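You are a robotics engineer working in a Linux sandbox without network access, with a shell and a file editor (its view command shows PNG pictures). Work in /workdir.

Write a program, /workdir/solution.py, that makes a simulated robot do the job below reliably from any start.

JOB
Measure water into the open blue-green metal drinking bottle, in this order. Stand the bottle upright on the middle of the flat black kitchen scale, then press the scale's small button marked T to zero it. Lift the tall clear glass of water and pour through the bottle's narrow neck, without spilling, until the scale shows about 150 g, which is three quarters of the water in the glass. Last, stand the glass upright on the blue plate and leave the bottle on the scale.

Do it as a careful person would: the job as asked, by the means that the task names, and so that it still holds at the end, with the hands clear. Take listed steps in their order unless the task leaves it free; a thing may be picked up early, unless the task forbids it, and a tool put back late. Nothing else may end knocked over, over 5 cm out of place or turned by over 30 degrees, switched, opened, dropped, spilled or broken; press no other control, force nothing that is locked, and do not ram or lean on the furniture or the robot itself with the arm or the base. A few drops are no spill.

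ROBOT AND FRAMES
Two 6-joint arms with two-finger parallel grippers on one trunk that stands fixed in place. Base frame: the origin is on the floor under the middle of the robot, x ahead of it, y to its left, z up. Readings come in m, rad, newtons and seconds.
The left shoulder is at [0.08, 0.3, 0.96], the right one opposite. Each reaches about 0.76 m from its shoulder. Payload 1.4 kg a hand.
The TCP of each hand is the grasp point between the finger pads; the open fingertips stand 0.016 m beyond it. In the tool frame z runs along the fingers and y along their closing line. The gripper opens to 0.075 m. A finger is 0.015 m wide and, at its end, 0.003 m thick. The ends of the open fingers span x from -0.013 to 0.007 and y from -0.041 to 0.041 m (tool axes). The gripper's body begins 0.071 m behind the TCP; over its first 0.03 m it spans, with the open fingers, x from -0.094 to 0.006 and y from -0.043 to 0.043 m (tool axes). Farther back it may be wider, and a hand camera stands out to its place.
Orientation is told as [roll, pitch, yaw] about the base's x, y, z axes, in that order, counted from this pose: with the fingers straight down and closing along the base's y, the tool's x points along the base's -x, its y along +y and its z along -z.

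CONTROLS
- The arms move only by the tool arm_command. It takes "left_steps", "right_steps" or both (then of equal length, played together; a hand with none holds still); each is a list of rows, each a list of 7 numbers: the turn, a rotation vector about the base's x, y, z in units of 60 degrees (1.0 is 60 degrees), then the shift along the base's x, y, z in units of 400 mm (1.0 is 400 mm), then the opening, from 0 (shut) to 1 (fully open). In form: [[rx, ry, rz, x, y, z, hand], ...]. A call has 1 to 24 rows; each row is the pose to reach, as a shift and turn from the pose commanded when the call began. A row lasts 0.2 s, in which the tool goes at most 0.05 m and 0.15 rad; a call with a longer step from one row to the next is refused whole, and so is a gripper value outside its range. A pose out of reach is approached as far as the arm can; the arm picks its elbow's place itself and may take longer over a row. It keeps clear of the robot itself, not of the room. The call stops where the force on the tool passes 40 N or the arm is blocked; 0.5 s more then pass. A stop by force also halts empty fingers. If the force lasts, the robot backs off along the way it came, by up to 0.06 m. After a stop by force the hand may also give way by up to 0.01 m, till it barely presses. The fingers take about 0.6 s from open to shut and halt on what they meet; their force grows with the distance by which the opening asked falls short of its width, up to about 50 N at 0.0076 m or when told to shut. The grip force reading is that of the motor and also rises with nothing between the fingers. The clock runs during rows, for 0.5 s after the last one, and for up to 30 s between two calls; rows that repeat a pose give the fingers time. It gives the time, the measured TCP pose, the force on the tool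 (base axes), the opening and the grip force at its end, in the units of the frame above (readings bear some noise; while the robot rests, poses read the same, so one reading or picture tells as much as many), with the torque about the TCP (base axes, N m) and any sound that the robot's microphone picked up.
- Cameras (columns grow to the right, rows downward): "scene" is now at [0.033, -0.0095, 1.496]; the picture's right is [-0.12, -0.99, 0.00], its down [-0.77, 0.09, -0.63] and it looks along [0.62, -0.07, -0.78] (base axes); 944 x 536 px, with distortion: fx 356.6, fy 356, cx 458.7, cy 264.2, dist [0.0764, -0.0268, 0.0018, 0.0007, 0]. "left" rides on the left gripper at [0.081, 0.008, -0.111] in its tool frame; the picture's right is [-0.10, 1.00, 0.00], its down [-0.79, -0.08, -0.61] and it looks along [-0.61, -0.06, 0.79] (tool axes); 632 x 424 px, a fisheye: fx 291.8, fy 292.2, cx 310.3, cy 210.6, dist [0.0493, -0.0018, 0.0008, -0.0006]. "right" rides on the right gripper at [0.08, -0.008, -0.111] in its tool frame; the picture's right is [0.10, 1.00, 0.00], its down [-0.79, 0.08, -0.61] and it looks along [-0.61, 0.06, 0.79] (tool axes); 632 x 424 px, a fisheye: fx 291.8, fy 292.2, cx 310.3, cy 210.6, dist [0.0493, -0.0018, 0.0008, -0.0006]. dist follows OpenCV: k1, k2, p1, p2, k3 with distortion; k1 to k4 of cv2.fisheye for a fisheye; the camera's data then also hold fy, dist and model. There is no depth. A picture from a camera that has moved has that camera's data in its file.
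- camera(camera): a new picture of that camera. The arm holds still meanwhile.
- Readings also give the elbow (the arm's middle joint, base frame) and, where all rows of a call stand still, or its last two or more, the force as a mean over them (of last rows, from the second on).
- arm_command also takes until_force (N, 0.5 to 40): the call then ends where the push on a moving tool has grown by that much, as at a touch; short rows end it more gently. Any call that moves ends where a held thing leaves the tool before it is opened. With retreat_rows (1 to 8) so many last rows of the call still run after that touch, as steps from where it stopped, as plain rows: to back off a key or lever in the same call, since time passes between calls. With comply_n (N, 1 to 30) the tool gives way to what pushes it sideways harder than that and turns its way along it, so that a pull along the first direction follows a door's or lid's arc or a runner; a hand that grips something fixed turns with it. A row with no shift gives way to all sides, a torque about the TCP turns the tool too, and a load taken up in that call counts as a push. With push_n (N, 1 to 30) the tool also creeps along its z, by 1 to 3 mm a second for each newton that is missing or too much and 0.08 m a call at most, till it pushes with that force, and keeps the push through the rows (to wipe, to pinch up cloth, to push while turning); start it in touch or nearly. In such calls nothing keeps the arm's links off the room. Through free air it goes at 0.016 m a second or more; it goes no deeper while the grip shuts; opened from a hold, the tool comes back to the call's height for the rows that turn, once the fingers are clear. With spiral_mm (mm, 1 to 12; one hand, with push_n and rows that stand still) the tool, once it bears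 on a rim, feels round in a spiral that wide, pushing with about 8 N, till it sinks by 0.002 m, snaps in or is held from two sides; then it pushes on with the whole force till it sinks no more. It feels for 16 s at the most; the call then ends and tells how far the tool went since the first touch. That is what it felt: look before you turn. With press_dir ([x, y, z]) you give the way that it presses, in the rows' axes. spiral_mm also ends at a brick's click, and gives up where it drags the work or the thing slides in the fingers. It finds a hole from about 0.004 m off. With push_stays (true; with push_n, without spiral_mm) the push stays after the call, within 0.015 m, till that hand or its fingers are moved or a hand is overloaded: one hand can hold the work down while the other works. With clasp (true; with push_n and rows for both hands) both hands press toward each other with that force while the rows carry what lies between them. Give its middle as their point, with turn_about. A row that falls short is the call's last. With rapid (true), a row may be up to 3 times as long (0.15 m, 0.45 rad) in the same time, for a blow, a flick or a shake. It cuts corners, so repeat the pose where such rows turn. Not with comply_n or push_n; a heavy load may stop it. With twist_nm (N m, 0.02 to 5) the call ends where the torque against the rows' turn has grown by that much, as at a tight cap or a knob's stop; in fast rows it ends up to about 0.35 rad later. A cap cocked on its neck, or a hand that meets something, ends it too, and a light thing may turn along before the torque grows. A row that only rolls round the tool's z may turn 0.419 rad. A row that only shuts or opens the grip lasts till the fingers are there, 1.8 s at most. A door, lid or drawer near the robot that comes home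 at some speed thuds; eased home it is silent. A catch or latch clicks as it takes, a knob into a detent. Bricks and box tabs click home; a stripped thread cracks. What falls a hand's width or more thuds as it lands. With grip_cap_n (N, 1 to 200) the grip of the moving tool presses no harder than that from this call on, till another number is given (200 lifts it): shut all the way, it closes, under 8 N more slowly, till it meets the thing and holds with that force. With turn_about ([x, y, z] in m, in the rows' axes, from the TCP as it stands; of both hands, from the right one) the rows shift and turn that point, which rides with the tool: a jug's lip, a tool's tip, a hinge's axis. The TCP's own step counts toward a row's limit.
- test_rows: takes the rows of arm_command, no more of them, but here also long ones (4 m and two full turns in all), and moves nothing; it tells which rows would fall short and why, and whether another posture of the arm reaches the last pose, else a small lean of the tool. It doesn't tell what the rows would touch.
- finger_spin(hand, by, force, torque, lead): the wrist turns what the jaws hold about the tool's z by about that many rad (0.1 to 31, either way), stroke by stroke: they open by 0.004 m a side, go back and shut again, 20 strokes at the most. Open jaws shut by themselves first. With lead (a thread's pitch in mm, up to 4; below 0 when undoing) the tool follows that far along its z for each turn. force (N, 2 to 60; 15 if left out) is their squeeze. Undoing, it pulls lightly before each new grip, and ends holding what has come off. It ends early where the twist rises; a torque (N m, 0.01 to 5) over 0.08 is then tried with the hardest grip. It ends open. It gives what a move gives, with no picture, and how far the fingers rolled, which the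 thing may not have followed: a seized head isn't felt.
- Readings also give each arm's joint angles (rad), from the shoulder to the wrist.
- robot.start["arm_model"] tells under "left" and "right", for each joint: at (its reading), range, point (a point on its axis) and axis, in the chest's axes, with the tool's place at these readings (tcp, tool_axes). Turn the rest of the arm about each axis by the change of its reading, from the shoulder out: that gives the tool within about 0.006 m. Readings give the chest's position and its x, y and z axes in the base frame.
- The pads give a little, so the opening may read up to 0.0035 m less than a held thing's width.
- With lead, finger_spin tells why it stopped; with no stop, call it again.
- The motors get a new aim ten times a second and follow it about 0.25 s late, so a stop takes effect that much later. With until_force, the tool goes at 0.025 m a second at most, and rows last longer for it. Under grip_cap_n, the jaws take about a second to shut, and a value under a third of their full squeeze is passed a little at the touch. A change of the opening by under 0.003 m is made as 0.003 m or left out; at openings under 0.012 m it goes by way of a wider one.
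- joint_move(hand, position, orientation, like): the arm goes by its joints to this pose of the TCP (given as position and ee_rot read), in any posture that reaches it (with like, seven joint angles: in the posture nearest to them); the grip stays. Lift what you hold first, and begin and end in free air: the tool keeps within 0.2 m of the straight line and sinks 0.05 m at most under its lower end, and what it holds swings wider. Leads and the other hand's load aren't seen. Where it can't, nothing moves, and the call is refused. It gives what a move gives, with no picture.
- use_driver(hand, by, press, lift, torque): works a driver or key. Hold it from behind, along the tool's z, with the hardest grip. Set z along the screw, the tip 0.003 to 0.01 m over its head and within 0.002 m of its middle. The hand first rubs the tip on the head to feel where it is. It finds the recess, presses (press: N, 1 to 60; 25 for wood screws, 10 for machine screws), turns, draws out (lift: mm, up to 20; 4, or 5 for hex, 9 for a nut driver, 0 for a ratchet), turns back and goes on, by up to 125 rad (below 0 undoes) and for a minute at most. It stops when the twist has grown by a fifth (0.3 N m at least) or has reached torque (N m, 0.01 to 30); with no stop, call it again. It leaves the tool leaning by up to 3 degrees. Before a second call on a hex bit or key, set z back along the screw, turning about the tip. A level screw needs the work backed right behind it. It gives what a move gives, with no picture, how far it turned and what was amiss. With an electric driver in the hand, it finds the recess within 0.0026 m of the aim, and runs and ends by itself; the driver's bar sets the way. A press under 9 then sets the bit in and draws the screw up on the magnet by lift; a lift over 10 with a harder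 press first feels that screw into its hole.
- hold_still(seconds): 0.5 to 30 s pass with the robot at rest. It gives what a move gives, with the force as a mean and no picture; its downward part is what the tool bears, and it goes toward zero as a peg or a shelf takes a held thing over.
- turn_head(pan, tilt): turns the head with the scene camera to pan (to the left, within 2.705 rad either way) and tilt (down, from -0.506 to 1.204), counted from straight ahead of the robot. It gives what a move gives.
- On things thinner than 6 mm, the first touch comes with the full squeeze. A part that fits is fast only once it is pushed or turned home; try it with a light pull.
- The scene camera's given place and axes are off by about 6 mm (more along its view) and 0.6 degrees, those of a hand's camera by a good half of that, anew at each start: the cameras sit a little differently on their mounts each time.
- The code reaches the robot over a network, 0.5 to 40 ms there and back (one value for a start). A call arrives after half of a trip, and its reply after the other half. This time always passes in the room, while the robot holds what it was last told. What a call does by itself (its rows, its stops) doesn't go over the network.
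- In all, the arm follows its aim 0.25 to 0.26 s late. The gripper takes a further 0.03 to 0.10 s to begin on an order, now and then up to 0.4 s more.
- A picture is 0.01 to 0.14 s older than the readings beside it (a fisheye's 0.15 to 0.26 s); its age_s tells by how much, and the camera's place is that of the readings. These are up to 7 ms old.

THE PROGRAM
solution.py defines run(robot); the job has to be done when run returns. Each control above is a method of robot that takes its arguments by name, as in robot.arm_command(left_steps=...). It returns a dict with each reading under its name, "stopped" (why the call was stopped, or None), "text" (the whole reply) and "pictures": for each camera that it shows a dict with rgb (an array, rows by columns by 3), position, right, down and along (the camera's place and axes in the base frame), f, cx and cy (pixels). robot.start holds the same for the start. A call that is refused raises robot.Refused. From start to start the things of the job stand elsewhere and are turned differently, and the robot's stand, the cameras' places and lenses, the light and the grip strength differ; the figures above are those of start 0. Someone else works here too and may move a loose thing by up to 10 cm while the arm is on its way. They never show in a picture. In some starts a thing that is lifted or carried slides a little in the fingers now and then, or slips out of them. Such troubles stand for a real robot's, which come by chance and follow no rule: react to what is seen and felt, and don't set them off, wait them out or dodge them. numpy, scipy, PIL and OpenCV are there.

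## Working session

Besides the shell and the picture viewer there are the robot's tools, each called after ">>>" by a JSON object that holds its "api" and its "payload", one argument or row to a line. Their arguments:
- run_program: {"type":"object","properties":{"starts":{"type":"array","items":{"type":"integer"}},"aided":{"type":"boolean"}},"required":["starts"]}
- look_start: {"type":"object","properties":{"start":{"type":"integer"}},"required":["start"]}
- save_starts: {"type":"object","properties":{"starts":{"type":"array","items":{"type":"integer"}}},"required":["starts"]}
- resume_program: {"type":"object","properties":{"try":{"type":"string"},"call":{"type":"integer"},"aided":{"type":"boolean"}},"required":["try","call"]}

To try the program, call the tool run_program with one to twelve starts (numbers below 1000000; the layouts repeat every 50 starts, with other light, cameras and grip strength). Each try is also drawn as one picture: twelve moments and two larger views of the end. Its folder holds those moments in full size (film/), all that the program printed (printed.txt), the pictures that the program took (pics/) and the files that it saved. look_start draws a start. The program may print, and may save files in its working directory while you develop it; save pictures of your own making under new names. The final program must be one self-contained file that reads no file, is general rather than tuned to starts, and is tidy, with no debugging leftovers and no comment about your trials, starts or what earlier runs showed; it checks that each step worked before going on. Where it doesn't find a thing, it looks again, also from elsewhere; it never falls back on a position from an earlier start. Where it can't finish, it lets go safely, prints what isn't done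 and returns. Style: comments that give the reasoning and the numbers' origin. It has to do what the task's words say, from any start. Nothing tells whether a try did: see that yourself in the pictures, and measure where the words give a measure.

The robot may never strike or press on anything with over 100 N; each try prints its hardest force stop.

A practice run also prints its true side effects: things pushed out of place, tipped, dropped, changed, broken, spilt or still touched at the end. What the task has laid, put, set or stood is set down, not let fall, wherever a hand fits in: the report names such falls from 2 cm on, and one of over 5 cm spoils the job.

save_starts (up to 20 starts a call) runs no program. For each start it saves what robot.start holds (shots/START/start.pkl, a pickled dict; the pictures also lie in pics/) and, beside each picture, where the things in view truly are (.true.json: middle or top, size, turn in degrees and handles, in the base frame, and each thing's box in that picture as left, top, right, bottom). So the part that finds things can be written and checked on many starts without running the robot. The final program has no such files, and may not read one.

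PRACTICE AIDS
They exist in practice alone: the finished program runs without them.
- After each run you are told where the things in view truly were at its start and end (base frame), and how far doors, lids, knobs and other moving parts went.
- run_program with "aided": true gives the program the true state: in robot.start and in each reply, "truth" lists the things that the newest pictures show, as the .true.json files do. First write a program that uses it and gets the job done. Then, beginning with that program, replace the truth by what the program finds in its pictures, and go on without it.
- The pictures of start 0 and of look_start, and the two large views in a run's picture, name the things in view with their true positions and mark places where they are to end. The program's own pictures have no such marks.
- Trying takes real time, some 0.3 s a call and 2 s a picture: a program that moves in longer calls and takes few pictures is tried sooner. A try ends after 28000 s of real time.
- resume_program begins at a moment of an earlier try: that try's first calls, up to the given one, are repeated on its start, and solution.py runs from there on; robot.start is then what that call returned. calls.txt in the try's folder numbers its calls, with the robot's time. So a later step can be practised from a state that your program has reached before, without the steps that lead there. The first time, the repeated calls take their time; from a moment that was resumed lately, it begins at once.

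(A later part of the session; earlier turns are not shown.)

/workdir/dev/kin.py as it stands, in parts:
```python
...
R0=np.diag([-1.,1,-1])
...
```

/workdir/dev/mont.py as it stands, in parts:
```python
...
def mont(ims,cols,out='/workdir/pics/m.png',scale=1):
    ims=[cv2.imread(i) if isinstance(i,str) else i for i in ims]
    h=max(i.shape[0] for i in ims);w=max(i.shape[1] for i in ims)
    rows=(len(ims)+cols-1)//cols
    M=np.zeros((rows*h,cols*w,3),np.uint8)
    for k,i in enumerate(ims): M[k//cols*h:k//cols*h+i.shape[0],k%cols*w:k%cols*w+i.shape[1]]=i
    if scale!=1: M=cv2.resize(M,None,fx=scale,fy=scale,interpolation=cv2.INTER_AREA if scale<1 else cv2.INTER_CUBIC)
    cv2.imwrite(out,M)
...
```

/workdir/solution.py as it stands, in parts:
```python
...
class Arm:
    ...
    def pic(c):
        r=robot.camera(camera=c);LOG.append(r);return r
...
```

View /workdir/pics/m.png

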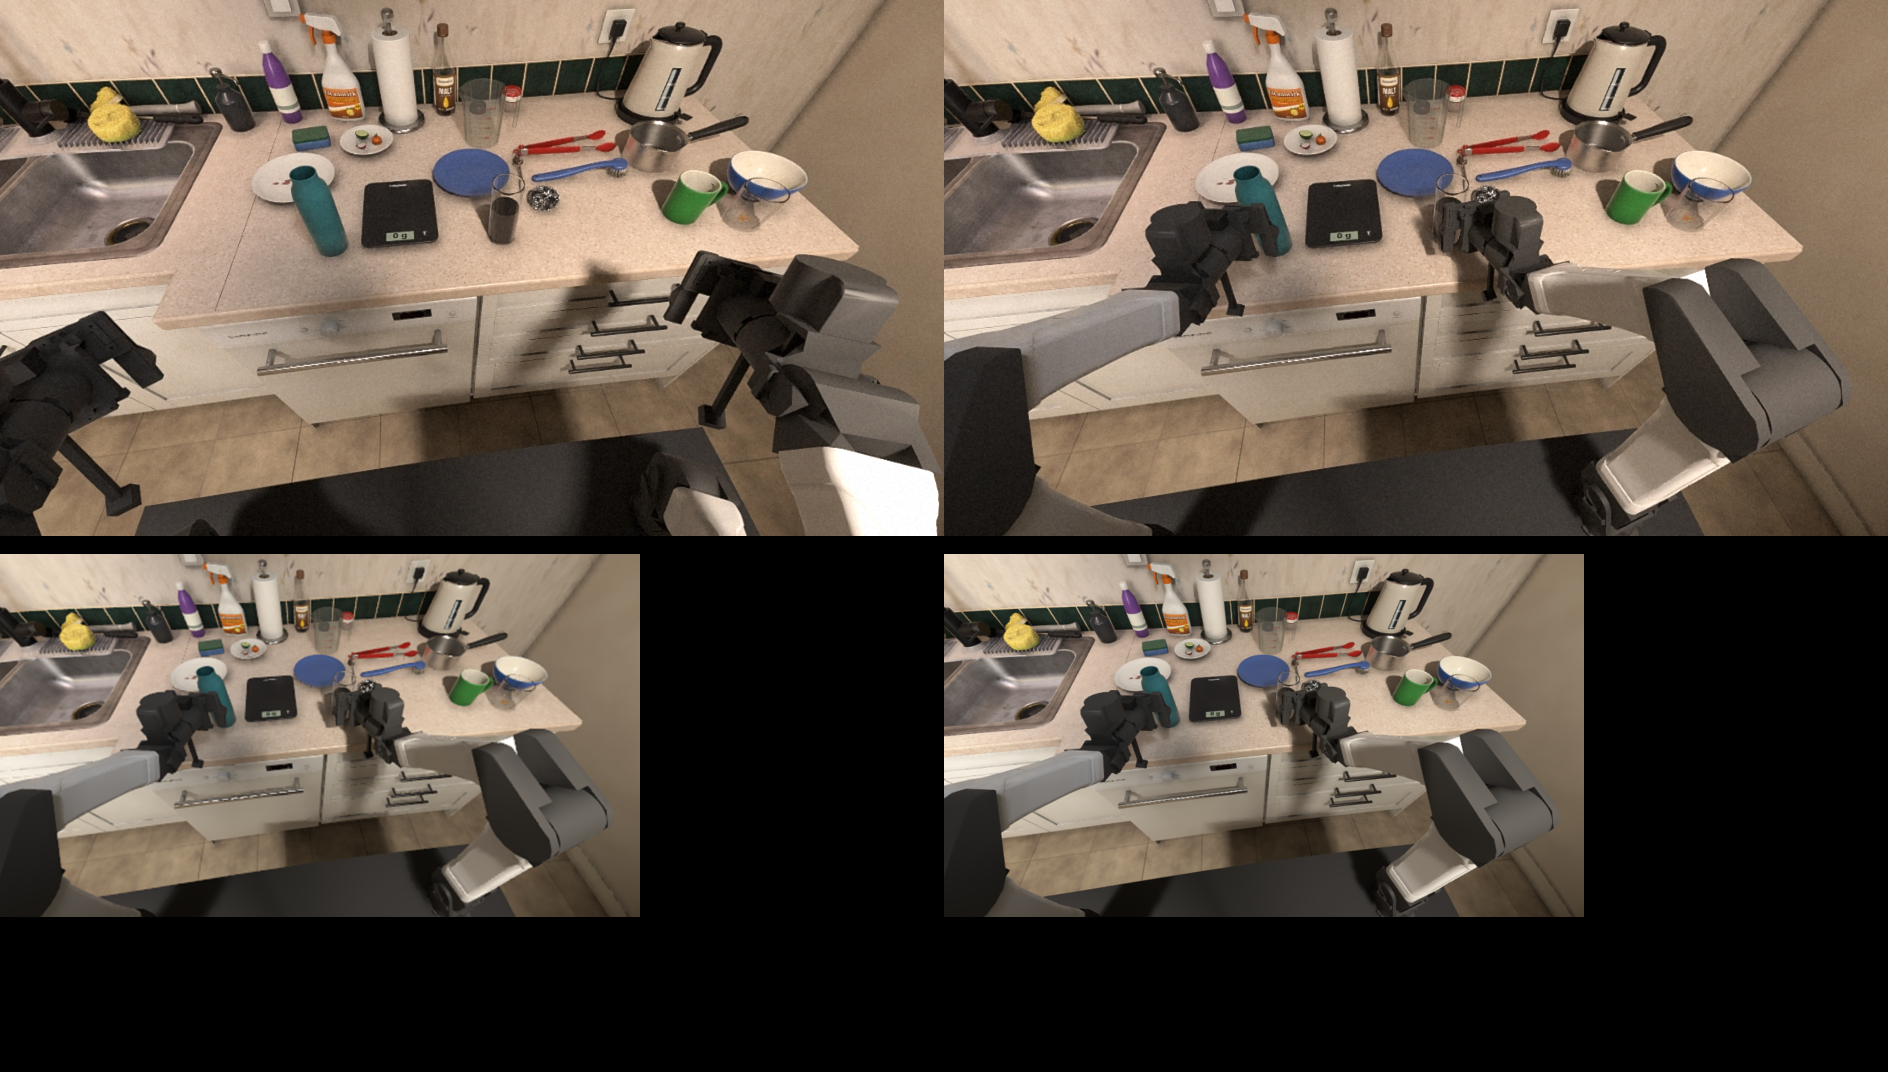

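```bash
cd /workdir; cat > dev/cam.py <<'E'
import numpy as np,cv2
from scipy.spatial.transform import Rotation as Rot
class Cam:
    def __init__(s,p):
        s.rgb=p['rgb'];s.pos=np.array(p['position'],float)
        U,_,V=np.linalg.svd(np.array([p['right'],p['down'],p['along']]).T);s.R=U@V
        s.f=np.array([p['f'],p.get('fy',p['f'])]);s.c=np.array([p['cx'],p['cy']]);s.k=np.array(p['dist']);s.fish=p['model']=='fisheye'
    def pix(s,Q):
        k=s.k
        if s.fish:
            r=np.hypot(Q[...,0],Q[...,1])+1e-12;t=np.arctan2(r,Q[...,2]);t2=t*t
            d=t*(1+t2*(k[0]+t2*(k[1]+t2*(k[2]+t2*k[3]))))
            return Q[...,:2]*(d/r)[...,None]*s.f+s.c
        x=Q[...,0]/Q[...,2];y=Q[...,1]/Q[...,2];r2=x*x+y*y
        g=1+r2*(k[0]+r2*(k[1]+r2*k[4]))
        return np.stack([x*g+2*k[2]*x*y+k[3]*(r2+2*x*x),y*g+k[2]*(r2+2*y*y)+2*k[3]*x*y],-1)*s.f+s.c
    def proj(s,P): return s.pix((np.asarray(P)-s.pos)@s.R)
    def rays(s,uv):
        uv=np.asarray(uv,float).reshape(-1,1,2);K=np.array([[s.f[0],0,s.c[0]],[0,s.f[1],s.c[1]],[0,0,1]])
        n=(cv2.fisheye.undistortPoints(uv,K,s.k) if s.fish else cv2.undistortPoints(uv,K,s.k)).reshape(-1,2)
        d=np.c_[n,np.ones(len(n))]@s.R.T
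        return d/np.linalg.norm(d,axis=1)[:,None]
E
cat > dev/ov.py <<'E'
import sys;sys.path.insert(0,'dev')
from cam import *;from mont import mont
import pickle
L=pickle.load(open('runs/003_start0/log.pkl','rb'))
a=np.linspace(0,6.283,60)
def circ(c,r,z): return np.c_[c[0]+r*np.cos(a),c[1]+r*np.sin(a),z+0*a]
o=[]
for i in (1,3,4,6):
    c=Cam(list(L[i]['pictures'].values())[0]);im=cv2.resize(c.rgb[...,::-1],None,fx=1.5,fy=1.5,interpolation=cv2.INTER_CUBIC)
    for P in (circ([.598,.198],.034,.91),circ([.598,.198],.023,1.105),circ([.583,-.177],.031,.91),circ([.583,-.177],.031,1.06),circ([.805,-.14],.1,.93),np.array([[.57,-.035,.928],[.57,.135,.928],[.79,.135,.928],[.79,-.035,.928]])):
        cv2.polylines(im,[((c.proj(P)+.5)*1.5-.5).round().astype(np.int32)],True,(0,0,255),1)
    o.append(im)
mont(o,2)
E
python3 dev/ov.py
```

```text
(no output)
```

View /workdir/pics/m.png

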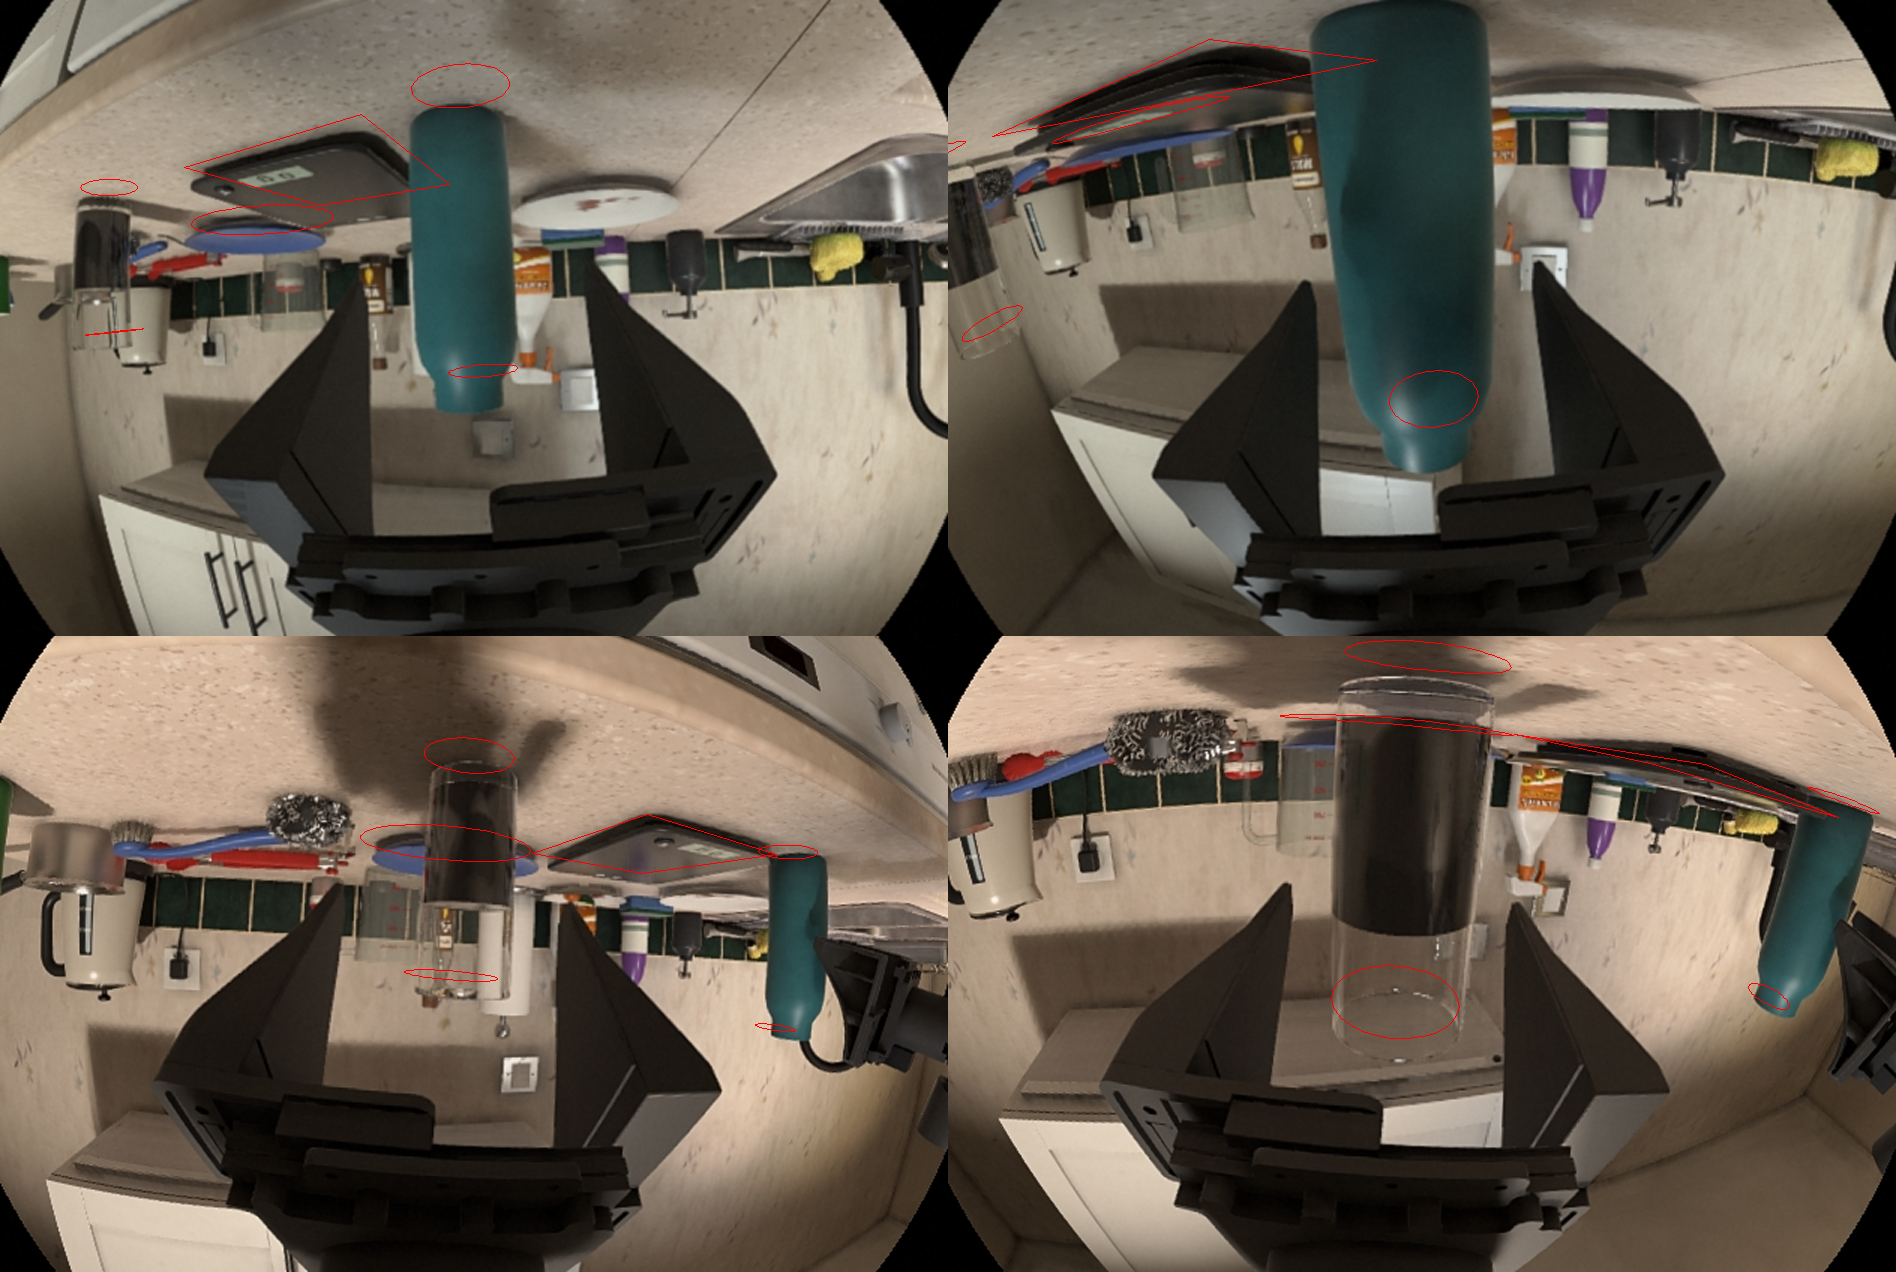

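```bash
cd /workdir; cat > dev/col.py <<'E'
import sys;sys.path.insert(0,'dev')
from cam import *;from mont import mont
import pickle,json
np.set_printoptions(precision=2,suppress=True,linewidth=200)
o=[]
for s in range(0,40,3):
    st=pickle.load(open(f'shots/{s}/start.pkl','rb'));c=Cam(st['pictures']['scene'])
    t={x['name']:x for x in json.load(open(f'shots/{s}/pics/000_scene.true.json'))['things']}
    if 'kitchen scale' not in t or 'drinking bottle' not in t: continue
    sc=np.array(t['kitchen scale']['centre'])
    def col(P,k=2):
        u,v=c.proj(np.array(P)).round().astype(int);return np.median(c.rgb[v-k:v+k+1,u-k:u+k+1].reshape(-1,3),0).astype(int)
    u,v=c.proj(sc+[0,0,.01]).round().astype(int)
    print(s,'bottle',col(t['drinking bottle']['centre']),'scale',col(sc),'plate',col(sc+[.125,-.19,0]),'counter',col(sc+[-.17,0,-.01],5),'p75',np.percentile(c.rgb.reshape(-1,3),75,axis=0),'noise',c.rgb[v-5:v+5,u-5:u+5].reshape(-1,3).std(0),[np.percentile(st['pictures'][h]['rgb'].reshape(-1,3),80,axis=0) for h in('left','right')])
L=pickle.load(open('runs/003_start0/log.pkl','rb'))
a=L[2]['pictures']['left']['rgb'][40:320,210:410,::-1];b=L[5]['pictures']['right']['rgb'][40:320,210:410,::-1];d=L[6]['pictures']['right']['rgb'][15:295,210:410,::-1]
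mont([a,b,d],3,scale=3)
E
python3 dev/col.py
```

```text
0 bottle [49 91 91] scale [39 34 32] plate [ 75  86 123] counter [195 168 146] p75 [175. 153. 132.] noise [2.5  2.54 2.37] [array([154., 145., 130.]), array([157., 141., 124.])]
3 bottle [45 78 80] scale [36 32 31] plate [ 64  77 114] counter [186 163 145] p75 [179. 159. 142.] noise [1.2  1.09 1.2 ] [array([174., 160., 144.]), array([164., 150., 137.])]
6 bottle [44 83 81] scale [36 34 30] plate [ 68  83 119] counter [188 169 143] p75 [173. 157. 135.] noise [1.6  1.53 1.7 ] [array([167., 152., 129.]), array([194., 174., 144.])]
9 bottle [44 81 87] scale [38 36 37] plate [ 70  88 138] counter [193 177 166] p75 [184. 171. 159.] noise [1.24 1.25 1.19] [array([169., 164., 157.]), array([171., 164., 156.])]
12 bottle [51 90 87] scale [44 40 35] plate [ 82  98 139] counter [215 189 162] p75 [197. 176. 152.] noise [1.47 1.56 1.59] [array([199., 183., 164.]), array([183., 162., 139.])]
15 bottle [51 92 96] scale [37 33 31] plate [ 69  81 123] counter [185 162 147] p75 [171. 152. 138.] noise [1.68 1.74 1.59] [array([156., 140., 127.]), array([171., 158., 142.])]
18 bottle [39 58 56] scale [36 33 30] plate [ 70  83 121] counter [189 168 143] p75 [196. 176. 152.] noise [2.37 2.66 2.83] [array([197., 174., 148.]), array([188., 166., 140.])]
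21 bottle [43 87 91] scale [35 33 31] plate [ 69  83 126] counter [182 167 153] p75 [185. 171. 154.] noise [1.06 0.97 1.06] [array([216., 184., 163.]), array([183., 166., 148.])]
24 bottle [40 71 76] scale [32 29 28] plate [ 59  71 110] counter [173 151 137] p75 [159. 141. 127.] noise [3.51 3.17 3.1 ] [array([160., 145., 133.]), array([157., 150., 138.])]
27 bottle [38 73 77] scale [35 33 32] plate [ 64  79 122] counter [181 165 151] p75 [172. 158. 144.] noise [1.09 1.01 1.11] [array([193., 174., 158.]), array([156., 142., 128.])]
33 bottle [51 86 85] scale [47 42 38] plate [ 81  97 140] counter [226 200 172] p75 [215. 191. 165.] noise [2.02 1.87 1.89] [array([240., 211., 181.]), array([164., 146., 125.])]
36 bottle [40 72 75] scale [31 29 29] plate [ 60  76 118] counter [179 163 149] p75 [171. 156. 141.] noise [2.14 2.1  2.05] [array([159., 152., 142.]), array([138., 132., 122.])]
39 bottle [ 60 117 125] scale [45 44 43] plate [ 79 101 157] counter [214 201 185] p75 [206. 196. 181.] noise [1.42 1.49 1.29] [array([179., 172., 161.]), array([190., 180., 166.])]
```

View /workdir/pics/m.png

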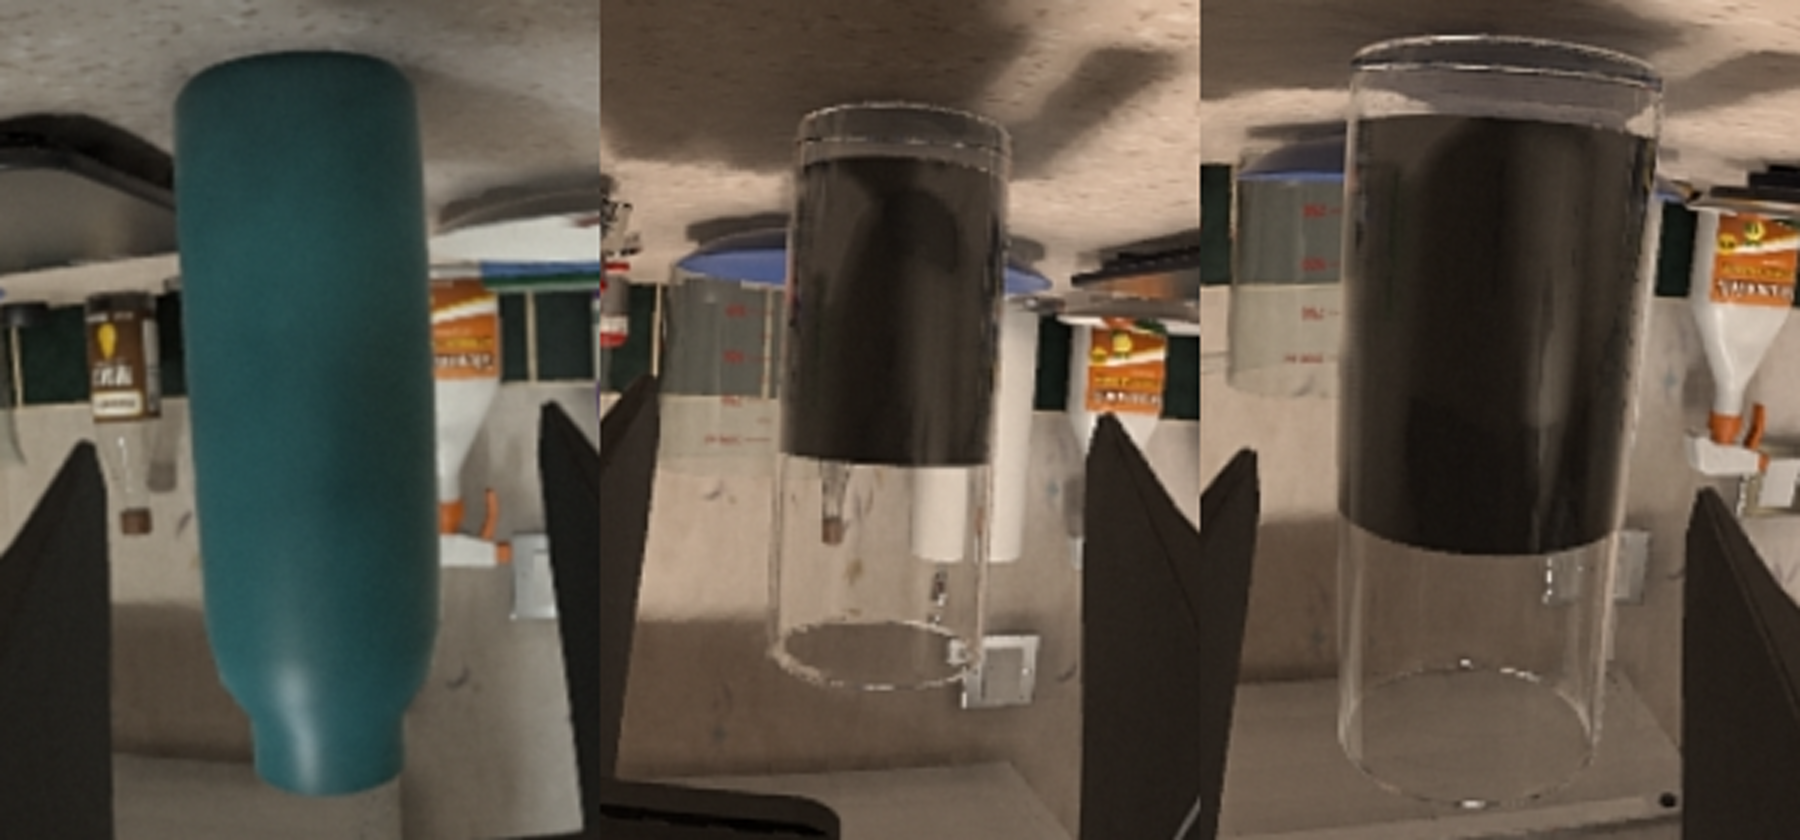

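```bash
cd /workdir; cat > dev/fing.py <<'E'
import sys;sys.path.insert(0,'dev')
from cam import *;from mont import mont
from kin import R0
import pickle,json
np.set_printoptions(precision=4,suppress=True,linewidth=200)
o=[]
for h in('left','right'):
    A=[];M=[];Rs=[]
    for s in range(40):
        st=pickle.load(open(f'shots/{s}/start.pkl','rb'));c=Cam(st['pictures'][h])
        R=Rot.from_euler('xyz',st[h+'_ee_rot']).as_matrix()@R0
        M.append(R.T@(c.pos-st[h+'_position']));Rs.append(R.T@c.R)
        A.append(c.rgb/np.percentile(c.rgb,80)*170)
    print(np.mean(M,0),np.std(M,0),'\n',np.mean(Rs,0),np.std(Rs,0).max())
    o.append((np.clip(np.median(A,0)/255,0,1)**0.6*255).astype(np.uint8)[150:,100:540,::-1])
    o.append((np.clip(A[5]/255,0,1)**0.6*255).astype(np.uint8)[150:,100:540,::-1])
mont(o,2,scale=2)
E
python3 dev/fing.py
```

```text
[ 0.0804  0.0079 -0.1108] [0.0003 0.0002 0.0003] 
 [[-0.0973 -0.7868 -0.6094]
 [ 0.9953 -0.0771 -0.0593]
 [-0.0003 -0.6123  0.7906]] 0.0010550836778938672
[ 0.0804 -0.0076 -0.1109] [0.001  0.0008 0.0003] 
 [[ 0.0976 -0.7868 -0.6094]
 [ 0.9952  0.077   0.0599]
 [-0.0002 -0.6123  0.7906]] 0.001051737052935648
```

View /workdir/pics/m.png

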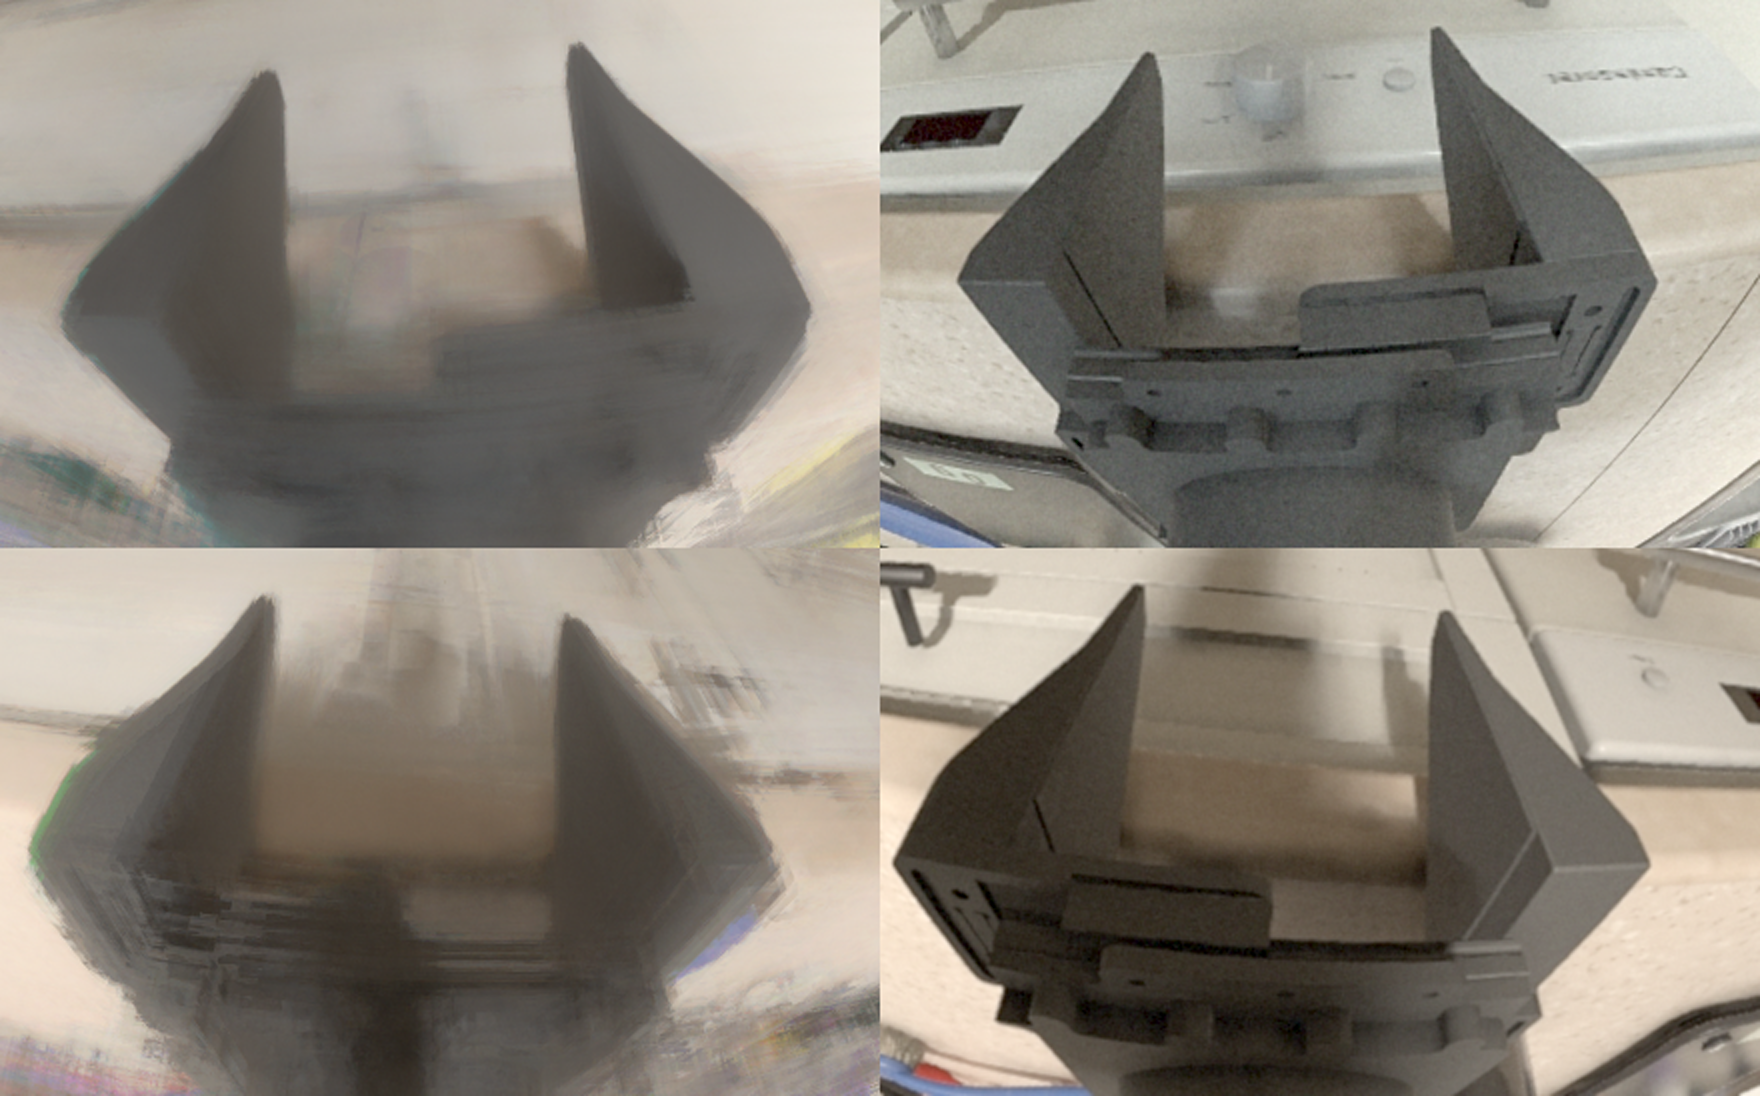

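```bash
cd /workdir; cat > dev/vis.py <<'E'
import numpy as np, cv2
from scipy.spatial.transform import Rotation as Rot
UP=np.array([0,0,1.])
def turn(v): return Rot.from_rotvec(v).as_matrix()
def unturn(R): return Rot.from_matrix(R).as_rotvec()
def unit(v): return v/(np.linalg.norm(v,axis=-1,keepdims=True)+1e-12)
def ramp(x,lo,hi): return np.clip((x-lo)/(hi-lo),0,1)
def sample(img,uv):
    uv=uv.astype(np.float32);shape=uv.shape[:-1];flat=uv.reshape(-1,2);pad=-len(flat)%512
    grid=np.pad(flat,((0,pad),(0,0))).reshape(-1,512,2)
    out=cv2.remap(img,grid,None,cv2.INTER_LINEAR,borderMode=cv2.BORDER_REPLICATE)
    return out.reshape((-1,)+img.shape[2:])[:len(flat)].reshape(shape+img.shape[2:])

class Body:
    def __init__(self,p,R=np.eye(3)):
        self.p,self.R=np.array(p,float),np.array(R,float);self.shape=np.zeros(0)
    def point(self,local): return np.asarray(local)@self.R.T+self.p
    def nudge(self,d):
        self.p=self.p+d[:3];self.R=turn(d[3:6])@self.R;self.shape=self.shape+d[6:]

class View(Body):
    def __init__(self,pic,tool=None,mount=None):
        u,_,vt=np.linalg.svd(np.array([pic['right'],pic['down'],pic['along']]).T)
        eye,axes=np.array(pic['position'],float),u@vt
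        super().__init__(*(tool or (eye,axes)))
        self.mount=mount or (self.R.T@(eye-self.p),self.R.T@axes)
        self.f=np.array([pic['f'],pic.get('fy',pic['f'])]);self.c=np.array([pic['cx'],pic['cy']])
        self.k=np.array(pic['dist'],float);self.fisheye=pic['model']=='fisheye'
        rgb=pic['rgb'].astype(np.float32)
        grey=rgb.mean(2);lo,hi=np.percentile(grey,[65,92])
        self.rgb=(rgb*(180/np.median(rgb[(grey>=lo)&(grey<=hi)],0))).astype(np.float32)
        r,g,b=np.moveaxis(cv2.GaussianBlur(self.rgb,(0,0),0.8),2,0)
        total=r+g+b+40;self.grey=(r+g+b)/3
        self.maps={'teal':ramp((np.minimum(g,b)-r)/total,0.04,0.10)*ramp(g/(b+1),0.66,0.74),
                   'blue':ramp((b-g)/total,0.06,0.12)*ramp(b,50,80),
                   'dark':ramp(self.grey,135,55),
                   'lcd':ramp(self.grey,70,120)}
        self.free=np.ones(grey.shape,np.float32)
        cv2.rectangle(self.free,(0,0),grey.shape[::-1],0,8)
        if self.fisheye:
            v,u=np.indices(grey.shape)
            self.free[np.hypot(u-self.c[0],v-self.c[1])>318]=0
    @property
    def eye(self): return self.point(self.mount[0])
    def project(self,P):
        Q=(np.asarray(P)-self.eye)@(self.R@self.mount[1]);k=self.k
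        if self.fisheye:
            r=np.hypot(Q[...,0],Q[...,1])+1e-12;t=np.minimum(np.arctan2(r,Q[...,2]),1.5);t2=t*t
            return Q[...,:2]*(t*(1+t2*(k[0]+t2*(k[1]+t2*(k[2]+t2*k[3]))))/r)[...,None]*self.f+self.c
        z=np.maximum(Q[...,2],1e-3);x=Q[...,0]/z;y=Q[...,1]/z;r2=np.minimum(x*x+y*y,3)
        g=1+r2*(k[0]+r2*(k[1]+r2*k[4]))
        return np.stack([x*g+2*k[2]*x*y+k[3]*(r2+2*x*x),y*g+k[2]*(r2+2*y*y)+2*k[3]*x*y],-1)*self.f+self.c
    def rays(self,uv):
        uv=np.asarray(uv,float).reshape(-1,1,2);K=np.array([[self.f[0],0,self.c[0]],[0,self.f[1],self.c[1]],[0,0,1]])
        n=(cv2.fisheye.undistortPoints(uv,K,self.k) if self.fisheye else cv2.undistortPoints(uv,K,self.k)).reshape(-1,2)
        return unit(np.c_[n,np.ones(len(n))]@(self.R@self.mount[1]).T)
    def on_plane(self,uv,z):
        d=self.rays(uv);return self.eye+d*((z-self.eye[2])/d[:,2])[:,None]

def lathe(profile,eye,step=0.006,n=48):
    """outline (points, tangents, outward, valid) of a turned shape; profile (r,h) from the foot's middle to the top's"""
    pr=np.asarray(profile,float);d=np.diff(pr,axis=0);nrm=unit(np.c_[d[:,1],-d[:,0]])
    rho,phi0=np.hypot(*eye[:2]),np.arctan2(eye[1],eye[0]);out=[]
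    for i in range(1,len(d)-1):
        nr,nh=nrm[i];c=(nr*pr[i,0]-nh*(eye[2]-pr[i,1]))/(nr*rho+1e-12)
        m=max(1,int(np.hypot(*d[i])/step+0.37));rh=pr[i]+d[i]*((np.arange(m)+.5)/m)[:,None]
        for side in(-1,1):
            a=phi0+side*np.arccos(np.clip(c,-1,1));e=np.array([[np.cos(a),np.sin(a),0],UP])
            out.append((rh@e,np.tile(unit(d[i])@e,(m,1)),np.tile(nrm[i]@e,(m,1)),np.full(m,abs(c)<1)))
    a=phi0+(np.arange(n)+.5)*2*np.pi/n;e=np.c_[np.cos(a),np.sin(a),0*a]
    for i in range(1,len(d)):
        P=pr[i,0]*e+pr[i,1]*UP;N=[nr*e+nh*UP for nr,nh in nrm[i-1:i+1]]
        facing=[((eye-P)*x).sum(1)>0 for x in N];convex=d[i-1,0]*d[i,1]-d[i-1,1]*d[i,0]>0
        out.append((P,np.cross(UP,e),N[0]+N[1],(facing[0]!=facing[1])&convex))
    return [np.concatenate(x) for x in zip(*out)]
def polyline(pts,outward,step):
    """outline along straight pieces; outward(tangent) -> hint"""
    out=[]
    for a,b in zip(pts[:-1],pts[1:]):
        m=max(1,int(np.linalg.norm(b-a)/step+0.37));t=unit(b-a)
        out.append((a+(b-a)*((np.arange(m)+.5)/m)[:,None],np.tile(t,(m,1)),np.tile(outward(t),(m,1)),np.ones(m,bool)))
    return [np.concatenate(x) for x in zip(*out)]
def ring(r,h,n=48):
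    a=(np.arange(n)+.5)*2*np.pi/n;e=np.c_[np.cos(a),np.sin(a),0*a]
    return [r*e+h*UP,np.cross(UP,e),e,np.ones(n,bool)]

def trace(view,thing):
    """-> [(kind, idx, world pts, pixel, normal)]"""
    out=[]
    for j,(kind,(P,T,O,ok)) in enumerate(thing.outline(thing.R.T@(view.eye-thing.p))):
        P,T,O=thing.point(P),T@thing.R.T,O@thing.R.T
        uv=view.project(P);t=unit(view.project(P+1e-4*T)-uv);m=np.c_[t[:,1],-t[:,0]]
        m*=np.where(((view.project(P+1e-4*O)-uv)*m).sum(1)<0,-1,1)[:,None]
        ok=ok&(sample(view.free,uv)>0.9)
        if ok.any(): out.append((kind,j,np.flatnonzero(ok),P[ok],uv[ok],m[ok]))
    return out
def edge_scores(view,kind,uv,m,reach):
    s=np.arange(-reach-3,reach+4,1.0);t=np.stack([-m[...,1],m[...,0]],-1)
    line=uv[...,None,:]+m[...,None,:]*s[:,None]
    rgb=sum(sample(view.rgb,line+k*t[...,None,:]) for k in(-1,0,1))/3
    if kind=='line':
        g=np.log(rgb.mean(-1)+20);sharp=np.maximum(0,(g[...,:-4]+g[...,4:])/2-g[...,2:-2])
        score=np.minimum(g[...,:-4],g[...,4:])-g[...,2:-2]
        return ramp(score[...,1:-1],0.02,0.25)+0.1*sharp[...,1:-1],sharp
    sharp=np.linalg.norm(rgb[...,3:-1,:]-rgb[...,1:-3,:],axis=-1)
    member=sample(view.maps[kind],line);inside=(member[...,:-6]+member[...,1:-5])/2;outside=(member[...,5:-1]+member[...,6:])/2
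    score=np.clip(1.5*(inside-outside),0,1)*sharp[...,1:-1]/(sharp[...,1:-1]+25)*1.3
    return score,sharp
def find_edges(view,kind,uv,m,reach):
    score,sharp=edge_scores(view,kind,uv,m,reach);s=np.arange(-reach,reach+1)
    peak=(sharp[:,1:-1]>=sharp[:,:-2])&(sharp[:,1:-1]>=sharp[:,2:])
    i=np.argmax(score*peak*(1-0.4*(s/reach)**2),1);k=np.arange(len(uv))
    a,b,c=sharp[k,i],sharp[k,i+1],sharp[k,i+2]
    off=s[i]+np.clip(0.5*(c-a)/np.maximum(2*b-a-c,1e-6),-.5,.5)
    w=np.clip((score*peak)[k,i],0,1)*(sample(view.free,uv+m*off[:,None])>0.9)
    return off,np.where(w>0.15,w,0)
def fit(pairs,slack,reaches=(10,7,5,4,3,2,2)):
    """slack: {body: sigmas}"""
    at,n={},0
    for b,s in slack.items(): at[b]=slice(n,n+len(s));n+=len(s)
    sig=np.maximum(np.concatenate(list(slack.values())),1e-7);moved=np.zeros(n)
    for reach in reaches:
        J,E,W,who=[],[],[],[]
        for k,(view,thing) in enumerate(pairs):
            for kind,j,idx,P,uv,m in trace(view,thing):
                off,w=find_edges(view,kind,uv,m,reach)
                g=np.stack([((view.project(P+1e-5*e)-uv)*m).sum(1)/1e-5 for e in np.eye(3)],1)
                row=np.zeros((len(P),n))
                if view in at: row[:,at[view].start:at[view].start+6]=-np.c_[g,np.cross(P-view.p,g)]
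                if thing in at:
                    i0=at[thing].start;row[:,i0:i0+6]=np.c_[g,np.cross(P-thing.p,g)]
                    eye=thing.R.T@(view.eye-thing.p)
                    for q in range(at[thing].stop-i0-6):
                        thing.shape[q]+=1e-6;P2=thing.outline(eye)[j][1][0];thing.shape[q]-=1e-6
                        row[:,i0+6+q]=((thing.point(P2[idx])-P)*g).sum(1)/1e-6
                J.append(row);E.append(off);W.append(w);who.append(np.full(len(P),k))
        if not J: return [(0,0)]*len(pairs)
        J,E,W,who=map(np.concatenate,(J,E,W,who));Js=J*sig;d=np.zeros(n)
        for c in (2,1,0.6,0.4):
            w=W/(1+((E-Js@d)/max(0.6,c*reach*0.5))**2)**2
            H=Js.T@(Js*w[:,None])+np.eye(n)
            d=np.linalg.solve(H,Js.T@(w*E)-moved)
        moved+=d
        for b in slack:
            x=(d*sig)[at[b]];b.nudge(np.r_[x,np.zeros(6+len(b.shape)-len(x))])
    good=(W>0)&(np.abs(E-Js@d)<1.2)
    fit.cov={b:(np.linalg.inv(H)*np.outer(sig,sig))[at[b],at[b]] for b in slack}
    fit.rms=np.sqrt(np.mean((E-Js@d)[good]**2)) if good.any() else 9
    return [(int(good[who==k].sum()),int((who==k).sum())) for k in range(len(pairs))]
def slide(view,things,span,step=2):
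    """picture shift at which the things' outlines meet most edges"""
    g=np.arange(-span,span+1,step);S=np.stack(np.meshgrid(g,g),-1).reshape(-1,2);total=np.zeros(len(S))
    for th in things:
        for kind,_,_,_,uv,m in trace(view,th):
            k=max(1,len(uv)//40);uv,m=uv[::k],m[::k];t=np.c_[-m[:,1],m[:,0]]
            at=uv+S[:,None];f=view.maps.get(kind)
            if f is not None: total+=k*(np.maximum(0,sample(f,at-4*m)-sample(f,at+4*m))*sample(view.free,at)).sum(1)
    return S[np.argmax(total*(1-0.15*(S**2).sum(1)/span**2))]
def draw(view,things,scale=2,crop=None):
    im=cv2.resize((np.clip(view.rgb/255,0,1)**.8*255).astype(np.uint8)[...,::-1],None,fx=scale,fy=scale,interpolation=cv2.INTER_CUBIC);A=[]
    for th in things:
        for kind,_,_,_,uv,m in trace(view,th):
            off,w=find_edges(view,kind,uv,m,2);A.append(uv)
            for p,o,x in zip(uv,off,w):
                cv2.circle(im,tuple((((p+.5)*scale-.5)*4).round().astype(int)),4,(0,255,0) if x>0 and abs(o)<1.2 else(0,0,255),-1,cv2.LINE_AA,2)
    if crop and A:
        A=np.concatenate(A);c=((A.min(0)+A.max(0))/2*scale).astype(int);w,h=crop
        x=int(np.clip(c[0]-w//2,0,im.shape[1]-w));y=int(np.clip(c[1]-h//2,0,im.shape[0]-h));im=im[y:y+h,x:x+w]
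    return im
E
cat > dev/things.py <<'E'
from vis import *
class Bottle(Body):
    S=np.array([.028,.0325,.034,.034,.150,.0315,.163,.0275,.172,.0228,.178,.0225])
    def __init__(s,p,R=np.eye(3)): super().__init__(p,R);s.shape=s.S.copy()
    def outline(s,eye):
        a=s.shape
        return [('teal',lathe([(0,0),(a[0],0),(a[1],.0025),(a[2],.008),(a[3],a[4]),(a[5],a[6]),(a[7],a[8]),(a[9],a[10]),(a[11],.195),(0,.195)],eye))]
class Plate(Body):
    def __init__(s,p,R=np.eye(3)): super().__init__(p,R);s.shape=np.array([.099])
    def outline(s,eye): return [('blue',lathe([(0,.012),(.08,.012),(s.shape[0],.0185),(0,.02)],eye))]
E
cat > dev/rect.py <<'E'
import sys;sys.path.insert(0,'dev')
from things import *;from mont import mont
import pickle,json
o=[]
for s in (27,23,16,39):
    st=pickle.load(open(f'shots/{s}/start.pkl','rb'));v=View(st['pictures']['scene'])
    t={x['name']:x for x in json.load(open(f'shots/{s}/pics/000_scene.true.json'))['things']}
    sc=np.array(t['kitchen scale']['centre']);sc[2]=.928
    gx,gy=np.meshgrid(np.arange(140,-140,-.5)/1000,np.arange(110,-110,-.5)/1000,indexing='ij')
    uv=v.project(sc+np.stack([gx,gy,0*gx],-1))
    im=cv2.remap(v.rgb,uv.astype(np.float32),None,cv2.INTER_CUBIC)
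    o.append((np.clip(im/255,0,1)**.6*255).astype(np.uint8)[...,::-1])
mont(o,4)
E
python3 dev/rect.py
```

```text
(no output)
```

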